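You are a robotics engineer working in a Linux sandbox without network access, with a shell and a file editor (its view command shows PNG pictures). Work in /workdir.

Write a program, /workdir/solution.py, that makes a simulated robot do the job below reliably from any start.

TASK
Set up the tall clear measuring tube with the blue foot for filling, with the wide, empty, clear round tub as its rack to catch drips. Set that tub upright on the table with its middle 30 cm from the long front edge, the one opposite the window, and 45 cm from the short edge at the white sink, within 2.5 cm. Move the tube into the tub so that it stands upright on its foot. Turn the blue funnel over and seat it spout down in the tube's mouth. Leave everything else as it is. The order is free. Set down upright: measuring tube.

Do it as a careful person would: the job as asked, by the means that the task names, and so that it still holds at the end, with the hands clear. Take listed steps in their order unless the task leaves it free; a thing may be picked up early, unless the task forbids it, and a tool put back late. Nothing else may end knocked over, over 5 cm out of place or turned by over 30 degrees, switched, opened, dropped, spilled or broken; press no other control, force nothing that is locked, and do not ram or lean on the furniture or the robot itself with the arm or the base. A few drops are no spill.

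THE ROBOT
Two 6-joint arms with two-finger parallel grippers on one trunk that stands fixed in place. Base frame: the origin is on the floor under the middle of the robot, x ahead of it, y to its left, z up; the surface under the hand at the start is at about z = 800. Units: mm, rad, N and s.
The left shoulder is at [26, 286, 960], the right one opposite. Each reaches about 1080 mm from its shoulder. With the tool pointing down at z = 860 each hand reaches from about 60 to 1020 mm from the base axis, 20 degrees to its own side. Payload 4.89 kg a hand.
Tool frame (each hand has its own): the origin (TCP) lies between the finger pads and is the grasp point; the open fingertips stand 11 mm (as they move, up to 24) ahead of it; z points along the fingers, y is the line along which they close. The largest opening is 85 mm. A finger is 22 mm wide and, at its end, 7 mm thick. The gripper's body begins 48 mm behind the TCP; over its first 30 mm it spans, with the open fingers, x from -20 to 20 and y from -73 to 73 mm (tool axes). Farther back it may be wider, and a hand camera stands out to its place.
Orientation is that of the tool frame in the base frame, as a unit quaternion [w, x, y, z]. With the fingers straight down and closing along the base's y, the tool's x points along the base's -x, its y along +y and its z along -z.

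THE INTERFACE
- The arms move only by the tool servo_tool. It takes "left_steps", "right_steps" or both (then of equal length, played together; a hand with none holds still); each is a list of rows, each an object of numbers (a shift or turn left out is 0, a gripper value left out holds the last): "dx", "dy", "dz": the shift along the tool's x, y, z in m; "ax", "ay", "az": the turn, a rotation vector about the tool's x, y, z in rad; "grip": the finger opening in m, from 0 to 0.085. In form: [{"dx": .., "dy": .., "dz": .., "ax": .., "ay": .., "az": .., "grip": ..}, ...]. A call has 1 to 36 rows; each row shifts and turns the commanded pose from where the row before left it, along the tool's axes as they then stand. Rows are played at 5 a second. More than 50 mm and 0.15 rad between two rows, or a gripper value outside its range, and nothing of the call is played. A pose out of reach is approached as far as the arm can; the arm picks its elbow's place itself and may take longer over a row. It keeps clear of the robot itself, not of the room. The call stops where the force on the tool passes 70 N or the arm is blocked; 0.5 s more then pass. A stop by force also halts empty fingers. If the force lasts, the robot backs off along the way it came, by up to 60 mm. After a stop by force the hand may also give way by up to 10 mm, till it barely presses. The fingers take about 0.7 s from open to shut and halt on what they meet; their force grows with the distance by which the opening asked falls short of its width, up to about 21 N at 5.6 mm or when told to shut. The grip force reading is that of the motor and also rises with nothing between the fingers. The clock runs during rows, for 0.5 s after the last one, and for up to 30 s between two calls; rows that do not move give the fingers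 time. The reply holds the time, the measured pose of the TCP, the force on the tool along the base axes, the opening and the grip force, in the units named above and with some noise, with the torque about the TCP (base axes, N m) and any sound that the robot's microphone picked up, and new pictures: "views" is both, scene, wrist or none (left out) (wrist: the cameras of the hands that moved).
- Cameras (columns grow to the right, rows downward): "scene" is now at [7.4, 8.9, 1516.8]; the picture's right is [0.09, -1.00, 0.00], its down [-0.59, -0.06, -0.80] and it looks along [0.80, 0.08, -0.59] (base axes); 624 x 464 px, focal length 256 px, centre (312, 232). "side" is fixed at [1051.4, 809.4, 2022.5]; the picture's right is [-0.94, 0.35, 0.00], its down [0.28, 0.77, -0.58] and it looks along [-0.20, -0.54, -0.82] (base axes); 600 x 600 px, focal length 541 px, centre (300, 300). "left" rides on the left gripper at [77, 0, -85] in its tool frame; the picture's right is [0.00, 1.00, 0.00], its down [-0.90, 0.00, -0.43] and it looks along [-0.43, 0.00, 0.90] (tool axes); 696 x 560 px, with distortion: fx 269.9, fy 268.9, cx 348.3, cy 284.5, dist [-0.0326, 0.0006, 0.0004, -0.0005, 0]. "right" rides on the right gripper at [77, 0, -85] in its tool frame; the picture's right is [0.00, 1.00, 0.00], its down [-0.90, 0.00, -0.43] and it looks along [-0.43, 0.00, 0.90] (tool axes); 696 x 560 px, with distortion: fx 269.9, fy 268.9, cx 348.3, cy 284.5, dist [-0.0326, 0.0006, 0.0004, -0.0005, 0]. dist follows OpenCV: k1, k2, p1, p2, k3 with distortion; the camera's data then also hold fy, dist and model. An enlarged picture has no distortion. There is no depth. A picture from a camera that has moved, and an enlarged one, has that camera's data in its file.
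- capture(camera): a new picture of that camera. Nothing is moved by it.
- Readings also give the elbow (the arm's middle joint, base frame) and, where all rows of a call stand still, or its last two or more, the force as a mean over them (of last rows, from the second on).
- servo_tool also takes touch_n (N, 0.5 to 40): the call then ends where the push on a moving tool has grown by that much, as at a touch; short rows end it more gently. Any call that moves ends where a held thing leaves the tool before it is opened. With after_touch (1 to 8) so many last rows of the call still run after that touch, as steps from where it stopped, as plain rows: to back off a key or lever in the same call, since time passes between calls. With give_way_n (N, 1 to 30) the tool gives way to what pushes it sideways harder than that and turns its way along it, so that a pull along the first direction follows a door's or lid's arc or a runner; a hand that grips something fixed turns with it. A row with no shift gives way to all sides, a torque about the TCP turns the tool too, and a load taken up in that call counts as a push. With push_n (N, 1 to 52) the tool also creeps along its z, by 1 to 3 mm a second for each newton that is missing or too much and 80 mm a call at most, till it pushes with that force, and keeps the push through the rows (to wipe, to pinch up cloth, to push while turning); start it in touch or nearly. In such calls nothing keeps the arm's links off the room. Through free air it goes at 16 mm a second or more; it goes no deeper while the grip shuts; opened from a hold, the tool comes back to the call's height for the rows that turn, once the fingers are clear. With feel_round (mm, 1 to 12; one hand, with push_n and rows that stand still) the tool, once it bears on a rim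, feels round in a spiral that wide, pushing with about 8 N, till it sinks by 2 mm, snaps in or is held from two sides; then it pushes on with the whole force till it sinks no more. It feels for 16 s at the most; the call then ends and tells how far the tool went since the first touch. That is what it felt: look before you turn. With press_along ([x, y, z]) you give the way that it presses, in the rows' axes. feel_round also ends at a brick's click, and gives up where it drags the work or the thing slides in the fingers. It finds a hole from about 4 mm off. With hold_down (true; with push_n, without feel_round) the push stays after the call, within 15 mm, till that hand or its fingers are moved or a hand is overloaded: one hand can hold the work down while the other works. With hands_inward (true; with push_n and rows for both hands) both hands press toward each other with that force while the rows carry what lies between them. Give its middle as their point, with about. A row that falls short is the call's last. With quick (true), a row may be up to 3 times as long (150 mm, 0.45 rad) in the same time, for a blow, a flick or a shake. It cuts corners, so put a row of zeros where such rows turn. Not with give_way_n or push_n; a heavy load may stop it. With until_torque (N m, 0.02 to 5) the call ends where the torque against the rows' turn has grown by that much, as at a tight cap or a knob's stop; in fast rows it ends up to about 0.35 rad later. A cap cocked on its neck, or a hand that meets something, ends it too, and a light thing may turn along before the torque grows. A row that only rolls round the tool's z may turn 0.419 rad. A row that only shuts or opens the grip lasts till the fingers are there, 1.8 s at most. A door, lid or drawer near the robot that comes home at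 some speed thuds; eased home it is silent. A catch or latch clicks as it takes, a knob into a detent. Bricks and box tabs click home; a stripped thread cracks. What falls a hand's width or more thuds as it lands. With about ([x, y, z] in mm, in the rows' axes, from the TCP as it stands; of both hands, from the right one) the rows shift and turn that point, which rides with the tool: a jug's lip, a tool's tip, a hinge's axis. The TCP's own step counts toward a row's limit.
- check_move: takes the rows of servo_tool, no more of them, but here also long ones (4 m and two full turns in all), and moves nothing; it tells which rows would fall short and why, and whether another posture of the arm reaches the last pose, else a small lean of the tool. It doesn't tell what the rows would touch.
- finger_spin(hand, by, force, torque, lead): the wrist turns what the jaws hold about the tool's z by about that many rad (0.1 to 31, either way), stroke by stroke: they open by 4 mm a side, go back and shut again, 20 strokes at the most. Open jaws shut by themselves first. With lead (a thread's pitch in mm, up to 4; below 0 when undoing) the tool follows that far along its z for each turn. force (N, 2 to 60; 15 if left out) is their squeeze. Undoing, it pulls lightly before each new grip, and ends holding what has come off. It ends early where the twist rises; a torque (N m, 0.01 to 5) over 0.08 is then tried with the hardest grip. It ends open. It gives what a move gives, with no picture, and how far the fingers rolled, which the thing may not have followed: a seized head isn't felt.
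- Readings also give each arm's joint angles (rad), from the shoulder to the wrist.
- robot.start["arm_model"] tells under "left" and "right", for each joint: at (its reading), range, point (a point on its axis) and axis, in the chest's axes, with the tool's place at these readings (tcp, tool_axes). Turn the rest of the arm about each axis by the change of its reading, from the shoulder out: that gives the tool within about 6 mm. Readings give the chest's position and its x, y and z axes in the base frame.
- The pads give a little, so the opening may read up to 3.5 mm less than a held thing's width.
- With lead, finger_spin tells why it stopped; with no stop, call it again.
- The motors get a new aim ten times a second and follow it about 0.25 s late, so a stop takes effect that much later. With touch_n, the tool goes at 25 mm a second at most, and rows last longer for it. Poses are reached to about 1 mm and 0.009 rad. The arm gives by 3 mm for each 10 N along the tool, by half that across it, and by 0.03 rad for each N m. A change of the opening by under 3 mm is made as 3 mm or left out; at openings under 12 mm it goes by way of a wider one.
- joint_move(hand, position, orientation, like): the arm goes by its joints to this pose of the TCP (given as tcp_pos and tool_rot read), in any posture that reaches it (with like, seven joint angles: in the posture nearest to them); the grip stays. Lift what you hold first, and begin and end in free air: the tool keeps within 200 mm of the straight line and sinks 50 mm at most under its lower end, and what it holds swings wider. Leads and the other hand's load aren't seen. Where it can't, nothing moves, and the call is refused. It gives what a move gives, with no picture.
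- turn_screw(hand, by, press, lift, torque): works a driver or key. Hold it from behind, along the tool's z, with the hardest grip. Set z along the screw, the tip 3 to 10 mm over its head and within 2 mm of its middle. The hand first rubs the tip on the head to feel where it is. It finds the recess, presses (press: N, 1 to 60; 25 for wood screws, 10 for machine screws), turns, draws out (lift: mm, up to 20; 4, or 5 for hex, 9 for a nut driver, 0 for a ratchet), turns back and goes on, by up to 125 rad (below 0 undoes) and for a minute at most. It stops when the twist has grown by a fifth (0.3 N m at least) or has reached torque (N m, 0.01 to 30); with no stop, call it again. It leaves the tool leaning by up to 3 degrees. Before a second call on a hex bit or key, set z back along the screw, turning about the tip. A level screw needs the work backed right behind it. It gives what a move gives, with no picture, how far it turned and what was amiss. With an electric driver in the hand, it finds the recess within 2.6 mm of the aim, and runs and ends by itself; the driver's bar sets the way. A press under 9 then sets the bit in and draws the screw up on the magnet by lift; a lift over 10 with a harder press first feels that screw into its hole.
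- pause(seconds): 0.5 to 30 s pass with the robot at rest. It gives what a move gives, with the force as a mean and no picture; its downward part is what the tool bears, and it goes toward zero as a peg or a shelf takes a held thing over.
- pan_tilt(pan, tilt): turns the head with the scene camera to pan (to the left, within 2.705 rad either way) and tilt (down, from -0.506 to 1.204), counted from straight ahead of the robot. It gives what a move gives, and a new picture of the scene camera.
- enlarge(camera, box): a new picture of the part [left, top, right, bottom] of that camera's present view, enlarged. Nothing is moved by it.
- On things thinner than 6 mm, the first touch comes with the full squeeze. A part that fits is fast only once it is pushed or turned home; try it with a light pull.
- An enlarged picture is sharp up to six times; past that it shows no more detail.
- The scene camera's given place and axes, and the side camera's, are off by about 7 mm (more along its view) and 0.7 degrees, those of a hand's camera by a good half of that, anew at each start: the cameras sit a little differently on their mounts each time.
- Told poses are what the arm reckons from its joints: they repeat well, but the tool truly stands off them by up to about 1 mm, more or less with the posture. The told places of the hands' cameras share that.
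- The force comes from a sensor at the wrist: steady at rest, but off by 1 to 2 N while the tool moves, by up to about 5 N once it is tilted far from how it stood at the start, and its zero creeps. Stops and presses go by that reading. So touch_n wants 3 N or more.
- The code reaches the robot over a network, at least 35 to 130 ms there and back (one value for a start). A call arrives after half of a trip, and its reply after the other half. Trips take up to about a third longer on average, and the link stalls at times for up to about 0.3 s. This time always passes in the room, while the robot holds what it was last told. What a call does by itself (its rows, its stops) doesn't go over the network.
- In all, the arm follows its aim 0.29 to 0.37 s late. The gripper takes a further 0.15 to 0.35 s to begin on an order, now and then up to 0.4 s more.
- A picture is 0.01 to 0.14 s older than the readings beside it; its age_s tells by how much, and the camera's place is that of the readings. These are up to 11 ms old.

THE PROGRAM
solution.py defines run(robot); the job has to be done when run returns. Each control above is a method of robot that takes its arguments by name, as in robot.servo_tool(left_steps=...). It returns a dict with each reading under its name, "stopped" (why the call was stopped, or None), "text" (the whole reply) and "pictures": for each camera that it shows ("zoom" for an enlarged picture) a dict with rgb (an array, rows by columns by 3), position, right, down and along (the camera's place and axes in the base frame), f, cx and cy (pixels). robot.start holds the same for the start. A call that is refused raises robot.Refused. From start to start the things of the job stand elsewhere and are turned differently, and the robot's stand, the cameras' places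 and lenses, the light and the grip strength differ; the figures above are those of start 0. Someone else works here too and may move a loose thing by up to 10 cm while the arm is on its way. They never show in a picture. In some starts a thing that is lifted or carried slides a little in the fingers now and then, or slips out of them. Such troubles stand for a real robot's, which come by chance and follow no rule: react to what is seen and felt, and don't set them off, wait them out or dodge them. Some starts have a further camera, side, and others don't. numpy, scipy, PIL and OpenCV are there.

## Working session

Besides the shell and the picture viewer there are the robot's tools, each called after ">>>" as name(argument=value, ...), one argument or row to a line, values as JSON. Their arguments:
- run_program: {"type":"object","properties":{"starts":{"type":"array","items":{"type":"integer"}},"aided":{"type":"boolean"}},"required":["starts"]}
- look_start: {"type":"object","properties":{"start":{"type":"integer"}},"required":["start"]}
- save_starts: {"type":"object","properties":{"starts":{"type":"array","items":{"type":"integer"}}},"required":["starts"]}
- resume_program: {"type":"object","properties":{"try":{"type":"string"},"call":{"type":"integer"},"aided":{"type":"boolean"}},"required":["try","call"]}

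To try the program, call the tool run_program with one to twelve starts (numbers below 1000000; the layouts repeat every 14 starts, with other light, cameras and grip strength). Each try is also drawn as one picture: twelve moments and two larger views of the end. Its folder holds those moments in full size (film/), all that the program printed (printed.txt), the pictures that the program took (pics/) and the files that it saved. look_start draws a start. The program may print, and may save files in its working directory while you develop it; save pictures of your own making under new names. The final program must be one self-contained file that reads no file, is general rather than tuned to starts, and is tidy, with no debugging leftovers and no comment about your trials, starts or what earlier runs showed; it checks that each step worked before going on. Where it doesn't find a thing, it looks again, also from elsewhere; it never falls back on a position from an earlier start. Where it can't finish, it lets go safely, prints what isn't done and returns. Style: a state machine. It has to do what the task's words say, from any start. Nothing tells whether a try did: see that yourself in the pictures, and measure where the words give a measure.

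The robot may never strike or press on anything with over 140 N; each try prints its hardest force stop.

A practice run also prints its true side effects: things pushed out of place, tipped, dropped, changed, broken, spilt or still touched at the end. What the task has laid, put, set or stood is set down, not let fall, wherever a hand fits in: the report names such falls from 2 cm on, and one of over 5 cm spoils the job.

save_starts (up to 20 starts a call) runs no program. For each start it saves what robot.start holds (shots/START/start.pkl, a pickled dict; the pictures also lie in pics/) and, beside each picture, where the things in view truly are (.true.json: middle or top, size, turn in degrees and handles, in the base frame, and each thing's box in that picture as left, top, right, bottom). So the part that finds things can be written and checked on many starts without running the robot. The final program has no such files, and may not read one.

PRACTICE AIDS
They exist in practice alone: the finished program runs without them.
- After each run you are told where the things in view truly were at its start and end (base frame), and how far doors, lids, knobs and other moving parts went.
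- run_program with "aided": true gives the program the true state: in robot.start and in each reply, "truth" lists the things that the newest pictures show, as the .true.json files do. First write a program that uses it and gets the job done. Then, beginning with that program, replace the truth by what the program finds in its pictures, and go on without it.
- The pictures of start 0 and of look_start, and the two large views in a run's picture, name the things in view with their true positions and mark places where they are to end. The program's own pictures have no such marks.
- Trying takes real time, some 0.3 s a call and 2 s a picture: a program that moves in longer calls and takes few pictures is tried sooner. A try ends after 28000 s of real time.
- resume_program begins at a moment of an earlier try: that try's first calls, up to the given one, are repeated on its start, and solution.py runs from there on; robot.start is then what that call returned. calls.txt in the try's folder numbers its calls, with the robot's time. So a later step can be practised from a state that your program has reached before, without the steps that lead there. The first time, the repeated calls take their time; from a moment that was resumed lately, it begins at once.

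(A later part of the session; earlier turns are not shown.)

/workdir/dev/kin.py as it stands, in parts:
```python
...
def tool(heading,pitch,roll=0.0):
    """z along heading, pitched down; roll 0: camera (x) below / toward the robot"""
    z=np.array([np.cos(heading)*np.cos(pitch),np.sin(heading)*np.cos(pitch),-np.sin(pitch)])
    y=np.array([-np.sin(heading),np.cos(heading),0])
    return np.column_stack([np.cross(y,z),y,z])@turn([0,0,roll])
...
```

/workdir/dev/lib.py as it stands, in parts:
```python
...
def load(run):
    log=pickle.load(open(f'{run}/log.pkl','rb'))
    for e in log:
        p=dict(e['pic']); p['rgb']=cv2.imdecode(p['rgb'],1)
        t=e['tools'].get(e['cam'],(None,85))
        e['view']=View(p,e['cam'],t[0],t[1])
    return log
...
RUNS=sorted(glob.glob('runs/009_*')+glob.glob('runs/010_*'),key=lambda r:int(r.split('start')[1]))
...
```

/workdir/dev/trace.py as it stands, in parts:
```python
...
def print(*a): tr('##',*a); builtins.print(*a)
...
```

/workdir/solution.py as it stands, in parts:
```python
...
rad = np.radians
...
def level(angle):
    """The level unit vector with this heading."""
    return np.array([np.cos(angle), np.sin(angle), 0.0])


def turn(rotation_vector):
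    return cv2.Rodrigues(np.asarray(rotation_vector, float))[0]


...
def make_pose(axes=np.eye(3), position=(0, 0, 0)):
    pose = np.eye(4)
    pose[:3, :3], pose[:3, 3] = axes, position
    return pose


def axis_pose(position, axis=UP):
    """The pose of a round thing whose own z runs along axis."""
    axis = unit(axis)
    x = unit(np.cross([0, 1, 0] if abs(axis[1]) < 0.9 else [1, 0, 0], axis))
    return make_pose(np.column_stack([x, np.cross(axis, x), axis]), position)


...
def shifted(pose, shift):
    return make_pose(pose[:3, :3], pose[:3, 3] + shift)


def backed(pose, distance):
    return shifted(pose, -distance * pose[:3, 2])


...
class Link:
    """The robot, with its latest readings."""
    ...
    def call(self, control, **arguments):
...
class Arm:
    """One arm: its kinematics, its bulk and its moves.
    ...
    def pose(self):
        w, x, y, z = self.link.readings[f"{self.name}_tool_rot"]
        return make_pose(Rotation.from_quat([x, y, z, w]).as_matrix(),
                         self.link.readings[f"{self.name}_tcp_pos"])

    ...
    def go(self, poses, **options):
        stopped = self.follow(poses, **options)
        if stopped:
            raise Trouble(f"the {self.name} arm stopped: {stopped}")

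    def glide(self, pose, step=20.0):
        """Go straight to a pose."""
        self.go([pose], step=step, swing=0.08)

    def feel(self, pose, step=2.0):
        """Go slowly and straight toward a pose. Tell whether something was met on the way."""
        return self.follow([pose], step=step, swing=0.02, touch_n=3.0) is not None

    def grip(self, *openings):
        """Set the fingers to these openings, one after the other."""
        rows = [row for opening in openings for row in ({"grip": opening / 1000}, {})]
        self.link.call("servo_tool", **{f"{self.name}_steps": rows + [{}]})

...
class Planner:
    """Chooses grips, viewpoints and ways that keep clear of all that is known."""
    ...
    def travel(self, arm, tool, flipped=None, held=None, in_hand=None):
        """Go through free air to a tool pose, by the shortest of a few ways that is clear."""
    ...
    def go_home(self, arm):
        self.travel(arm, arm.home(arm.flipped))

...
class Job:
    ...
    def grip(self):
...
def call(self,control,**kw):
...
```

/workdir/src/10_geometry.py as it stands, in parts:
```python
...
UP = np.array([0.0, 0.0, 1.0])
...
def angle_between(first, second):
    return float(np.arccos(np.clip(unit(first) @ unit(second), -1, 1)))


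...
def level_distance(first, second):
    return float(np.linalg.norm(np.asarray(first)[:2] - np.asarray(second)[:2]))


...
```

View /workdir/dev/o.png

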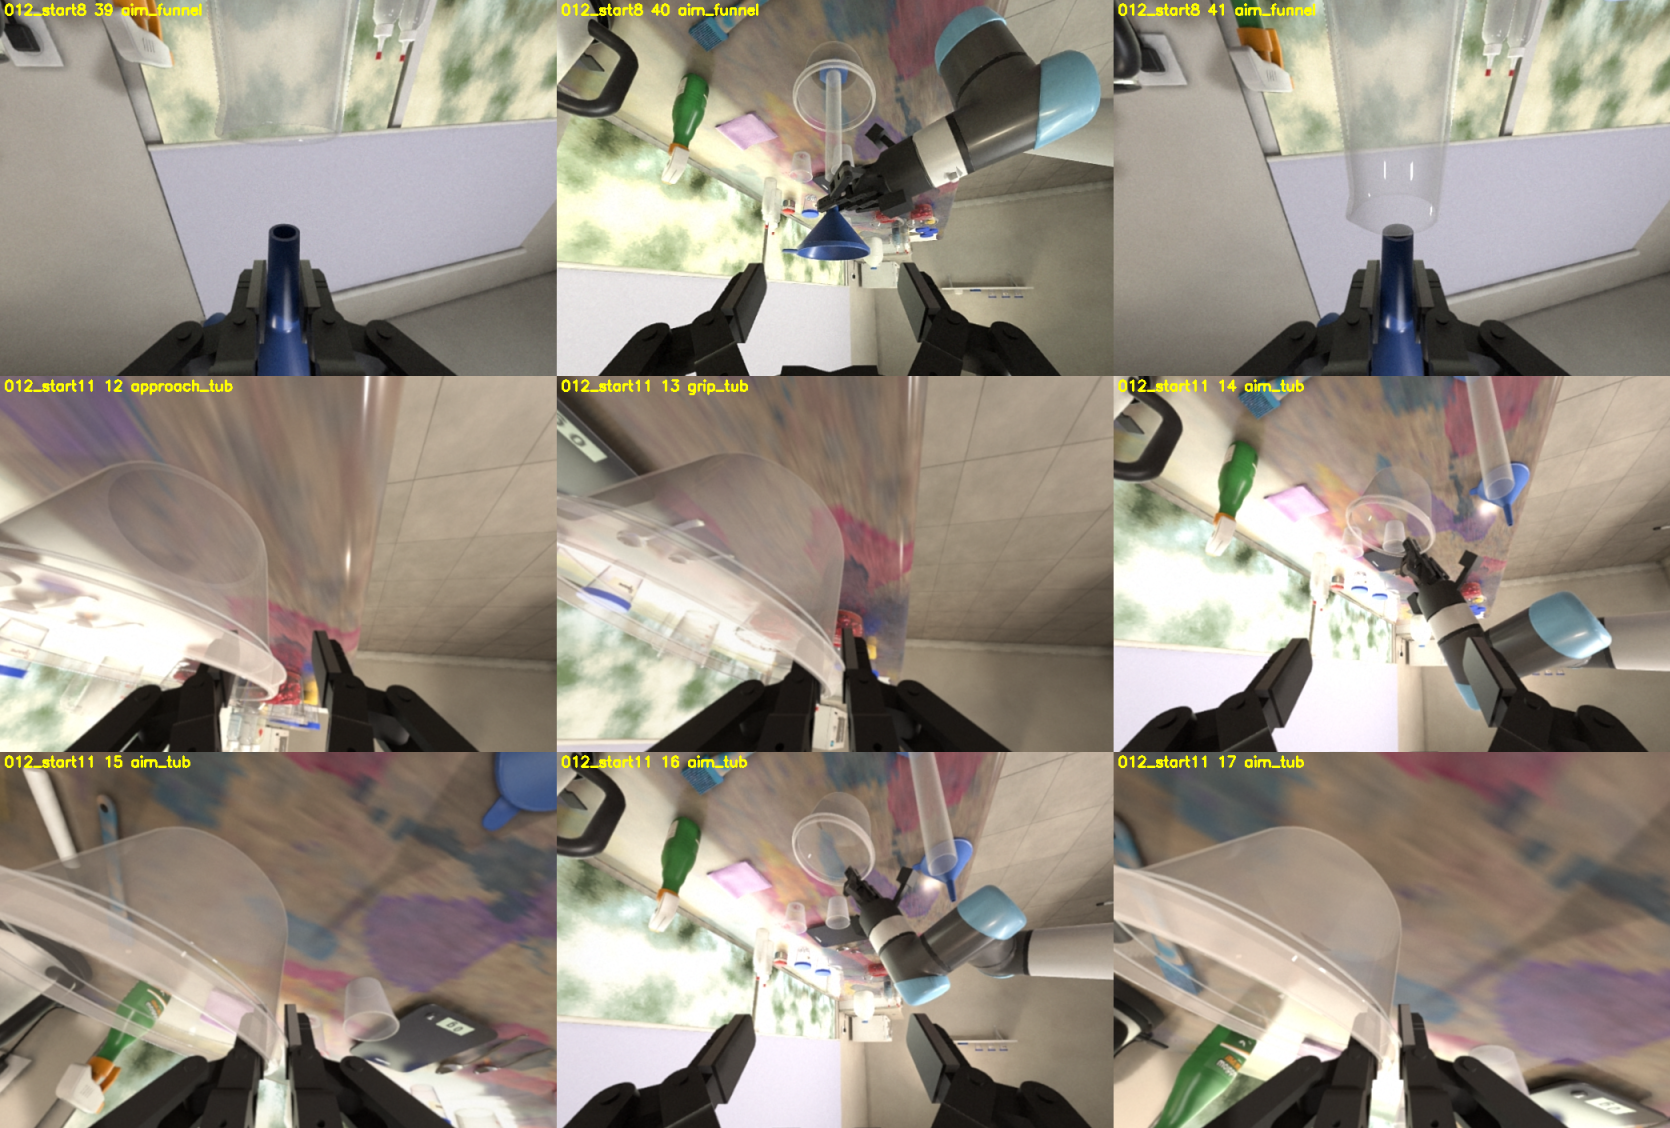

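```bash
cd /workdir; cat > dev/t19.py <<'E'
exec(open('dev/lib.py').read())
for r in RUNS+sorted(glob.glob('runs/012_*')):
    log=pickle.load(open(r+'/log.pkl','rb'))
    es=[e for e in log if e['tag'] in('lifted_tub','grip_tub','gripped_tub')]
    e=es[-1]; t=e['tools'][e['cam']]; tl=[x['truth']['clean dye tub']['tilt'] for x in log if x['tag'] in('gripped_tub','lifted_tub','above_tub','near_tub','grip_tub','aim_tub')]
    a=[x for x in log if x['tag'] in('at_tub','approach_tub')][-1]; c=np.array(a['truth']['clean dye tub']['centre']); tool=a['tools'][a['cam']][0]
    print(r[5:],e['cam'],'off vertical %.0f'%np.degrees(angle_between(t[0][:3,2],-UP)),'x.z %.2f'%t[0][2,0],'w',t[1],'r %.1f z %.1f'%(level_distance(c,tool[:3,3]),tool[2,3]),'tilts',tl)
E
python3 dev/t19.py
```

```text
009_start1 left off vertical 8 x.z 0.00 w 13.5 r 73.6 z 879.6 tilts [0, 2, 1, 1]
009_start2 left off vertical 36 x.z -0.57 w 6.4 r 73.8 z 879.5 tilts [3, 3, 3, 3]
010_start3 left off vertical 20 x.z -0.31 w 5.1 r 73.7 z 879.9 tilts [2, 2]
010_start4 left off vertical 8 x.z 0.01 w 12.7 r 73.5 z 879.9 tilts [0, 1, 1, 1]
010_start5 left off vertical 8 x.z 0.00 w 4.9 r 73.9 z 880.2 tilts [0, 1, 1, 1]
010_start6 left off vertical 8 x.z 0.00 w 3.9 r 74.1 z 880.1 tilts [0, 1, 1, 1]
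009_start7 left off vertical 36 x.z -0.57 w 6.4 r 75.0 z 880.5 tilts [3, 3, 3, 3]
010_start8 left off vertical 19 x.z -0.30 w 14.1 r 74.5 z 880.0 tilts [0, 1, 0, 0]
010_start9 left off vertical 7 x.z 0.00 w 6.5 r 74.0 z 880.2 tilts [0, 1, 1, 1]
010_start10 right off vertical 7 x.z 0.00 w 6.0 r 73.9 z 880.3 tilts [0, 1, 1, 1]
010_start11 left off vertical 36 x.z -0.57 w 6.2 r 73.6 z 879.4 tilts [4, 4, 4, 4]
010_start12 left off vertical 36 x.z -0.56 w 7.0 r 74.1 z 880.3 tilts [0]
010_start13 left off vertical 8 x.z 0.00 w 13.7 r 74.4 z 880.9 tilts [0, 1, 1, 1]
012_start0 left off vertical 8 x.z -0.00 w 4.0 r 75.3 z 880.1 tilts [0, 1, 1, 0, 0]
012_start10 right off vertical 8 x.z -0.01 w 4.8 r 72.9 z 880.0 tilts [2, 1, 1, 1, 1]
012_start11 left off vertical 36 x.z -0.57 w 12.1 r 74.2 z 879.4 tilts [10, 15, 15, 14, 14]
012_start12 left off vertical 36 x.z -0.57 w 7.0 r 74.2 z 879.9 tilts [0, 1, 1, 5, 5]
012_start2 left off vertical 36 x.z -0.57 w 6.9 r 75.0 z 879.7 tilts [3, 4, 4, 4, 4]
012_start3 left off vertical 8 x.z -0.01 w 16.0 r 75.0 z 880.6 tilts [8, 6, 6, 6, 6]
012_start4 left off vertical 8 x.z 0.00 w 12.5 r 73.8 z 880.0 tilts [1, 1, 1, 1, 1]
012_start5 left off vertical 8 x.z -0.00 w 4.6 r 75.7 z 880.5 tilts [1, 2, 2, 0, 0]
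012_start6 left off vertical 8 x.z -0.00 w 4.4 r 75.2 z 878.9 tilts [1, 1, 1, 2, 2]
012_start7 left off vertical 36 x.z -0.57 w 7.3 r 73.8 z 879.2 tilts [1, 0, 0, 1, 1]
012_start8 left off vertical 20 x.z -0.31 w 14.1 r 73.2 z 879.7 tilts [1, 0, 0, 0, 0]
012_start9 left off vertical 8 x.z -0.00 w 6.0 r 75.4 z 880.2 tilts [1, 1, 1, 0, 0]
```

```bash
cd /workdir; cat > dev/exp1.py <<'E'

np.set_printoptions(precision=1,suppress=True,linewidth=200)
def run(robot):
    link=Link(robot); L,R=arms=[Arm(link,'left'),Arm(link,'right')]; P=Planner(arms); P.unsure=False; out=open('trace.txt','w')
    def tub():
        return [t for t in link.call('capture',camera='left')['truth'] if t['name']=='clean dye tub'][0]
    T={t['name']:t for t in robot.start['truth']}; t=T['clean dye tub']
    P.poses[Tube]=axis_pose(np.array(T['measuring cylinder']['centre'])-125*UP); P.poses[Funnel]=axis_pose(np.array(T['funnel']['centre'])-62*UP)
    P.go_home(R)
    for yaw in (0,23,47,70):
      for lean,slope,z in CONFIGS:
        c=np.array(t['centre'])-46*UP; o=level(rad(70+yaw)); s=rad(slope)
        zz=-np.cos(s)*UP-np.sin(s)*o; y=(np.cos(s)*o-np.sin(s)*UP)
        tool=make_pose(np.column_stack([np.cross(y,zz),y,zz])@turn([0,rad(-lean),0]),c+(74+(z-80)*.2)*o+z*UP)
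        try:
            P.poses[Tub]=axis_pose(c)
            if L.pose[2,3]>1000: P.travel(L,backed(tool,115)); L.grip(44)
            else: L.go([shifted(L.pose,UP*55),backed(tool,70)],step=30)
            L.glide(tool); L.grip(0); w=L.opening
            up=shifted(tool,UP*35); L.go([up,shifted(up,[70,70,0]),up,shifted(up,[70,70,0]),up],step=32)
            t1=tub(); print(yaw,'rel',round((70+yaw-t['yaw'])%360),(lean,slope,z),'w',w,L.opening,'tilt',t1['tilt'],'d',np.array(t1['centre'])-c-81*UP,file=out,flush=True)
            L.feel(shifted(tool,-5*UP),4)
        except Trouble as e: print(yaw,(lean,slope,z),'TROUBLE',e,file=out,flush=True)
        L.grip(44); t=tub()
        if t['tilt']>5: return
CONFIGS=[(0,8,80),(0,12,80),(0,12,86),(0,12,76),(35,8,80),(35,12,80),(35,12,86),(35,12,74)]
E
cat src/*.py dev/exp1.py > solution.py
```

```text
(no output)
```

>>> run_program(
  starts=[1],
  aided=true,
)

```text
start 1: the program ran to its end; ended at 497 s after 258 calls; force stops 0; side effects: none; picture: runs/013_start1/film.png
truly, at the start (base frame, mm): clean dye tub middle [833.0, 187.0, 846.0], turned 138.0 degrees; mixing area top [1103.0, -127.0, 800.0], turned -135.0 degrees; measuring cylinder middle [519.0, -122.0, 925.0], turned 46.0 degrees; funnel middle [682.0, 53.0, 862.0], turned 40.0 degrees
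truly, at the end (base frame, mm): clean dye tub middle [823.0, 267.0, 846.0], turned 154.0 degrees; mixing area top [1103.0, -127.0, 800.0], turned -135.0 degrees; measuring cylinder middle [519.0, -122.0, 925.0], turned 46.0 degrees; funnel middle [682.0, 53.0, 862.0], turned 40.0 degrees; kitchen scale tare button middle [1044.0, 131.0, 819.0], slid to -0.0 (shut 0.0, open 2.0); clear mixing cup middle [975.0, 29.0, 840.0], turned -135.0 degrees; kitchen scale middle [1145.0, 114.0, 809.0], turned -132.0 degrees
truly, parts that move: kitchen scale tare button slides from 0 (shut) to 2 (open) mm: -0 at the start, -0 to -0 on the way, -0 at the end
```

```bash
cd /workdir; cat runs/013_start1/trace.txt
```

```text
0 rel 292 (0, 8, 80) w 6.5 6.5 tilt 1 d [ 1.  4. -2.]
0 rel 292 (0, 12, 80) w 6.5 6.5 tilt 3 d [1. 2. 5.]
0 rel 291 (0, 12, 86) w 6.0 6.0 tilt 5 d [1. 1. 5.]
0 rel 290 (0, 12, 76) w 6.0 6.0 tilt 3 d [3. 2. 3.]
0 rel 288 (35, 8, 80) w 6.5 6.5 tilt 4 d [3. 2. 5.]
0 rel 287 (35, 12, 80) w 6.5 6.5 tilt 8 d [ 4.  0. 10.]
0 rel 287 (35, 12, 86) w 5.7 5.7 tilt 9 d [ 3. -1. 10.]
0 rel 285 (35, 12, 74) w 12.0 6.8 tilt 8 d [6. 0. 8.]
23 rel 305 (0, 8, 80) w 12.7 13.3 tilt 1 d [ 0.  1. -2.]
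23 rel 305 (0, 12, 80) w 13.3 13.3 tilt 3 d [ 1. -1.  4.]
23 rel 304 (0, 12, 86) w 12.7 12.7 tilt 4 d [ 1. -2.  5.]
23 rel 304 (0, 12, 76) w 13.3 13.3 tilt 1 d [-1. -1.  1.]
23 rel 304 (35, 8, 80) w 15.1 14.0 tilt 8 d [  1.   6. -10.]
23 rel 302 (35, 12, 80) w 14.3 14.0 tilt 5 d [ 0.  3. -7.]
23 rel 301 (35, 12, 86) w 14.3 14.3 tilt 1 d [1. 1. 0.]
23 rel 300 (35, 12, 74) w 16.4 15.1 tilt 9 d [ -3.   6. -10.]
47 rel 323 (0, 8, 80) w 13.5 13.5 tilt 1 d [-3. -1. -2.]
47 rel 324 (0, 12, 80) w 13.3 13.3 tilt 2 d [-3. -2.  3.]
47 rel 326 (0, 12, 86) w 4.4 4.4 tilt 6 d [1. 2. 6.]
47 rel 330 (0, 12, 76) w 4.4 4.4 tilt 1 d [1. 4. 3.]
47 rel 326 (35, 8, 80) w 15.6 5.2 tilt 7 d [6. 8. 2.]
47 rel 323 (35, 12, 80) w 14.8 14.3 tilt 6 d [-4.  4. -8.]
47 rel 324 (35, 12, 86) w 14.3 14.3 tilt 1 d [0. 1. 0.]
47 rel 324 (35, 12, 74) w 7.5 7.5 tilt 3 d [-2.  4.  5.]
70 rel 351 (0, 8, 80) w 3.9 3.9 tilt 1 d [-2.  4.  0.]
70 rel 349 (0, 12, 80) w 3.9 3.9 tilt 4 d [-1.  2.  5.]
70 rel 349 (0, 12, 86) w 3.9 3.9 tilt 5 d [-1.  0.  5.]
70 rel 349 (0, 12, 76) w 3.9 3.9 tilt 3 d [-2.  2.  3.]
70 rel 349 (35, 8, 80) w 6.8 6.8 tilt 3 d [-5.  5. -4.]
70 rel 348 (35, 12, 80) w 6.8 6.8 tilt 1 d [-3.  2.  1.]
70 rel 348 (35, 12, 86) w 6.5 6.5 tilt 4 d [-1.  3.  4.]
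70 rel 344 (35, 12, 74) w 8.1 8.1 tilt 1 d [-5.  2.  0.]
```

```bash
cd /workdir && ls -la . src dev && wc -l src/*.py && cat dev/build.sh && cat src/00_head.py src/10_geometry.py src/20_things.py
```

```text
.:
total 104
drwxr-xr-x  9 agent agent  4096 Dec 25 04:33 .
drwxr-xr-x 22 root  root   4096 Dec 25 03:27 ..
drwxr-xr-x  2 agent agent  4096 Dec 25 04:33 __pycache__
drwxr-xr-x  3 agent agent  4096 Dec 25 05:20 dev
drwxr-xr-x  2 agent agent  4096 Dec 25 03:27 pics
drwxr-xr-x 36 agent agent  4096 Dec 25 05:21 runs
drwxr-xr-x 16 agent agent  4096 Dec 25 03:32 shots
-rw-r--r--  1 agent agent 64926 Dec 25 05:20 solution.py
drwxr-xr-x  2 agent agent  4096 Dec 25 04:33 src
drwxr-xr-x  3 agent agent  4096 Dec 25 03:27 start0

dev:
total 44072
drwxr-xr-x 3 agent agent     4096 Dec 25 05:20 .
drwxr-xr-x 9 agent agent     4096 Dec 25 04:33 ..
-rw-r--r-- 1 agent agent     5428 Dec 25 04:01 aid1.py
-rwxr-xr-x 1 agent agent      157 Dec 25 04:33 build.sh
-rw-r--r-- 1 agent agent 29592257 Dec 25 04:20 col.pkl
-rw-r--r-- 1 agent agent     2384 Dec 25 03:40 e1.py
-rw-r--r-- 1 agent agent     1608 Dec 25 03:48 e2.py
-rw-r--r-- 1 agent agent     1680 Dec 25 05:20 exp1.py
-rw-r--r-- 1 agent agent     1645 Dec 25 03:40 kin.py
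-rw-r--r-- 1 agent agent     2924 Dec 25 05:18 lib.py
-rw-r--r-- 1 agent agent     1143 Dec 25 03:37 meas.py
-rw-r--r-- 1 agent agent      561 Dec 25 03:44 mont.py
-rw-r--r-- 1 agent agent     3155 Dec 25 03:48 mv.py
-rw-r--r-- 1 agent agent  2286851 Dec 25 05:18 o.png
-rw-r--r-- 1 agent agent  2642859 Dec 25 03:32 sc_a.png
-rw-r--r-- 1 agent agent  2719228 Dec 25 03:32 sc_b.png
-rw-r--r-- 1 agent agent   849181 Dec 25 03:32 sc_c.png
-rw-r--r-- 1 agent agent  3185727 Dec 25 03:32 side.png
drwxr-xr-x 2 agent agent     4096 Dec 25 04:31 src_v1
-rw-r--r-- 1 agent agent      668 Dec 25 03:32 summ.py
-rw-r--r-- 1 agent agent     1031 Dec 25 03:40 t1.py
-rw-r--r-- 1 agent agent      583 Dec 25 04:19 t10.py
-rw-r--r-- 1 agent agent     1868 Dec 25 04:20 t11.py
-rw-r--r-- 1 agent agent      301 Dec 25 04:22 t12.py
-rw-r--r-- 1 agent agent      797 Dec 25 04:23 t13.py
-rw-r--r-- 1 agent agent      376 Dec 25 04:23 t14.py
-rw-r--r-- 1 agent agent     1491 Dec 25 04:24 t15.py
-rw-r--r-- 1 agent agent      530 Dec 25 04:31 t16.py
-rw-r--r-- 1 agent agent     1070 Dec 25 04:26 t17.py
-rw-r--r-- 1 agent agent      756 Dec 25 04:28 t18.py
-rw-r--r-- 1 agent agent      715 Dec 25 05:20 t19.py
-rw-r--r-- 1 agent agent      873 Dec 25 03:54 t2.py
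-rw-r--r-- 1 agent agent     1216 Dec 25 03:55 t3.py
-rw-r--r-- 1 agent agent      351 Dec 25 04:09 t4.py
-rw-r--r-- 1 agent agent     1080 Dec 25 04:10 t5.py
-rw-r--r-- 1 agent agent     1582 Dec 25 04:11 t6.py
-rw-r--r-- 1 agent agent      248 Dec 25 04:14 t7.py
-rw-r--r-- 1 agent agent      332 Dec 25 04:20 t8.py
-rw-r--r-- 1 agent agent      384 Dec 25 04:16 t9.py
-rw-r--r-- 1 agent agent     1470 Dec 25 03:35 tab.py
-rw-r--r-- 1 agent agent     2781 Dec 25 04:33 trace.py
-rw-r--r-- 1 agent agent      356 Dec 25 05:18 v.py
-rw-r--r-- 1 agent agent  3689581 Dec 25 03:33 z.png

src:
total 92
drwxr-xr-x 2 agent agent  4096 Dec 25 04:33 .
drwxr-xr-x 9 agent agent  4096 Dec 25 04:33 ..
-rw-r--r-- 1 agent agent   492 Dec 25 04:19 00_head.py
-rw-r--r-- 1 agent agent  2974 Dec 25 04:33 10_geometry.py
-rw-r--r-- 1 agent agent  4446 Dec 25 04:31 20_things.py
-rw-r--r-- 1 agent agent  9160 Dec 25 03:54 30_arm.py
-rw-r--r-- 1 agent agent 10023 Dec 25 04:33 40_plan.py
-rw-r--r-- 1 agent agent  4957 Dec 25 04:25 50_view.py
-rw-r--r-- 1 agent agent  6478 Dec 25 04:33 55_table.py
-rw-r--r-- 1 agent agent  7735 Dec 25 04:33 60_fit.py
-rw-r--r-- 1 agent agent 16981 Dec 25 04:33 70_job.py
   16 src/00_head.py
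   99 src/10_geometry.py
  102 src/20_things.py
  193 src/30_arm.py
  186 src/40_plan.py
  103 src/50_view.py
  123 src/55_table.py
  138 src/60_fit.py
  368 src/70_job.py
 1328 total
#!/bin/sh
cd /workdir
if [ "$1" = dev ]; then cat src/*.py dev/trace.py > solution.py; else cat src/*.py > solution.py; fi
python3 -m py_compile solution.py
"""Set up the measuring tube for filling: tub at its place, tube in the tub, funnel in the tube.

Lengths are in mm and angles in rad, in the robot's base frame unless said otherwise.
"""
import itertools
from collections import namedtuple
from enum import Enum, auto
from functools import cached_property

import cv2
import numpy as np
from scipy.optimize import least_squares, minimize
from scipy.spatial.distance import cdist
from scipy.spatial.transform import Rotation

rad = np.radians


# ---------------------------------------------------------------- geometry

UP = np.array([0.0, 0.0, 1.0])


def unit(vector):
    return np.asarray(vector, float) / np.linalg.norm(vector)


def level(angle):
    """The level unit vector with this heading."""
    return np.array([np.cos(angle), np.sin(angle), 0.0])


def turn(rotation_vector):
    return cv2.Rodrigues(np.asarray(rotation_vector, float))[0]


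def turn_between(first, second):
    """The rotation vector from one pose to another, in the axes of the first."""
    return Rotation.from_matrix(first[:3, :3].T @ second[:3, :3]).as_rotvec()


def make_pose(axes=np.eye(3), position=(0, 0, 0)):
    pose = np.eye(4)
    pose[:3, :3], pose[:3, 3] = axes, position
    return pose


def axis_pose(position, axis=UP):
    """The pose of a round thing whose own z runs along axis."""
    axis = unit(axis)
    x = unit(np.cross([0, 1, 0] if abs(axis[1]) < 0.9 else [1, 0, 0], axis))
    return make_pose(np.column_stack([x, np.cross(axis, x), axis]), position)


def tool_axes(heading, pitch, camera_up=False):
    """Tool axes for fingers that point along heading, pitched down, and close level."""
    z = level(heading) * np.cos(pitch) - UP * np.sin(pitch)
    y = level(heading + np.pi / 2) * (-1 if camera_up else 1)
    return np.column_stack([np.cross(y, z), y, z])


def shifted(pose, shift):
    return make_pose(pose[:3, :3], pose[:3, 3] + shift)


def backed(pose, distance):
    return shifted(pose, -distance * pose[:3, 2])


def spun(pose, angle):
    return pose @ make_pose(turn(UP * angle))


def apply(pose, points):
    return np.asarray(points, float) @ pose[:3, :3].T + pose[:3, 3]


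def angle_between(first, second):
    return float(np.arccos(np.clip(unit(first) @ unit(second), -1, 1)))


def righted(pose, target):
    """The target, turned about its own axis to lie nearest to the pose."""
    x = target[:3, :3].T @ pose[:3, 0]
    return spun(target, np.arctan2(x[1], x[0]))


def level_distance(first, second):
    return float(np.linalg.norm(np.asarray(first)[:2] - np.asarray(second)[:2]))


def ring(radius, height, count=24):
    angles = np.arange(count) * 2 * np.pi / count
    return np.column_stack([radius * np.cos(angles), radius * np.sin(angles),
                            np.full(count, float(height))])


def rings(*profile):
    return np.vstack([ring(radius, height, 48) for radius, height in profile])


def balls(*groups):
    """Rows of x, y, z, radius, from pairs of points and their radius."""
    return np.vstack([np.column_stack([np.atleast_2d(points), np.full(len(np.atleast_2d(points)), radius)])
                      for points, radius in groups]).astype(float)


def moved_balls(pose, group):
    return np.column_stack([apply(pose, group[:, :3]), group[:, 3]])


def gap_between(first, second):
    if len(first) == 0 or len(second) == 0:
        return np.inf
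    return float((cdist(first[:, :3], second[:, :3]) - first[:, 3:] - second[:, 3]).min())


# ---------------------------------------------------------------- the things
# Each has its own frame: z is its axis, and the origin lies on the face that it first stands on.
#   bulk    balls that cover it
#   parts   convex parts, as points, each with the cue that sets it off from what lies behind
#   marks   points in and around it, with the cue that is strong (+) or weak (-) there
#   rests   the ways it can lie on the table: the tilt in degrees, and the height of its origin
#   middle  its centre of weight

TABLE_Z = 800.0
GOAL_FROM_SINK_EDGE, GOAL_FROM_FRONT_EDGE = 450.0, 300.0
HEADINGS = rad(np.arange(0, 360, 10))


class Tub:
    name = "tub"
    floor, floor_radius = 4.0, 53.0
    opening, held_widths = 44.0, (3.0, 24.0)
    middle = 40 * UP
    bulk = balls((ring(72, 82, 20), 13), (ring(60, 50, 14), 14), (ring(44, 14, 12), 14))
    parts = [("milky", rings((76.5, 92), (80, 84), (80, 82)))]
    marks = [("pale", ring(76, 86, 48), 1), ("pale", rings((92, 86), (56, 86)), -1), ("red", ring(30, 40, 8), -1)]
    rests = [(0, 0), (72, 50), (180, 92)]

    @staticmethod
    def grasps():
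        """Pinches of the rim, the pads along the sloping wall, with their costs."""
        slope = rad(8)
        for angle, side, lean in itertools.product(HEADINGS, (1, -1), rad([0, -18, 18, -35, 35])):
            out = level(angle)
            z = -np.cos(slope) * UP - np.sin(slope) * out
            y = side * (np.cos(slope) * out - np.sin(slope) * UP)
            axes = np.column_stack([np.cross(y, z), y, z]) @ turn([0, lean, 0])
            yield make_pose(axes, 74 * out + 80 * UP), 1.5 * abs(lean)


class Tube:
    name = "tube"
    height, foot_radius = 250.0, 33.0
    opening, held_widths = 80.0, (24.0, 36.0)
    middle = 90 * UP
    bulk = balls((np.outer(np.arange(20, 241, 20), UP), 17), (ring(22, 11, 6), 11))
    parts = [("blue", rings((29.5, 0), (29.5, 5))), ("milky", rings((15.5, 5), (15.5, 250)))]
    marks = [("blue", ring(23, 4, 12), 1), ("blue", ring(42, 4, 12), -1),
             ("pale", np.outer(np.arange(50, 250, 20), UP), 0.5),
             ("pale", np.vstack([ring(30, z, 6) for z in range(50, 250, 40)]), -0.5)]
    rests = [(0, 0), (93, 28.5)]

    @staticmethod
    def grasps():
        """Grips that slant toward the foot, so that the hand's camera sees it, with their costs."""
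        for angle, (height, pitch, cost) in itertools.product(
                HEADINGS, ((220, 60, 0.0), (220, 45, 0.5), (220, 30, 1.0), (150, 30, 1.5), (150, 15, 1.8))):
            yield make_pose(tool_axes(angle, rad(pitch)), height * UP), cost


class Funnel:
    name = "funnel"
    seat = 63.0
    opening, held_widths = 64.0, (9.0, 26.0)
    middle = 30 * UP
    tip = 124 * UP
    bulk = balls((ring(50, 12, 14), 12), (ring(26, 32, 8), 14), ((0, 0, 52), 18),
                 (np.outer([75, 90, 105, 118], UP), 9))
    parts = [("blue", rings((57, 0), (57, 4.5), (8.5, 69.5))), ("blue", rings((8.5, 69.5), (5.5, 123.5)))]
    marks = [("blue", np.vstack([ring(48, 4, 16), ring(28, 32, 8), np.outer([55, 70, 85, 100, 115], UP)]), 1),
             ("blue", np.vstack([ring(70, 4, 16), ring(30, 100, 8)]), -1)]
    rests = [(0, 0), (113, 54)]

    @staticmethod
    def grasps():
        """Grips across the root of the spout, with the hand's camera on the side of the tip."""
        for angle in HEADINGS:
            yield make_pose(tool_axes(angle, rad(8), True), 85 * UP), 0.0


class Cup:
    """The small clear cups are no part of the job; they are found only to keep off them."""
    bulk = balls((np.outer([25, 55], UP), 34), (ring(28, 72, 8), 11))
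    parts = [("milky", rings((25, 0), (37, 80)))]
    marks = [("pale", ring(35, 78, 24), 1), ("pale", ring(50, 78, 24), -1)]


class Table:
    """The table's corner at the sink, and the directions of the front and the sink edge from it."""

    def __init__(self, corner, heading):
        self.corner = np.array([corner[0], corner[1], TABLE_Z])
        self.heading = heading
        self.along, self.inward = level(heading), level(heading - np.pi / 2)

    def point(self, along, inward):
        return self.corner + np.multiply.outer(along, self.along) + np.multiply.outer(inward, self.inward)

    def coordinates(self, points):
        offset = np.asarray(points) - self.corner
        return offset @ self.along, offset @ self.inward

    @property
    def goal(self):
        return self.point(GOAL_FROM_SINK_EDGE, GOAL_FROM_FRONT_EDGE)
```

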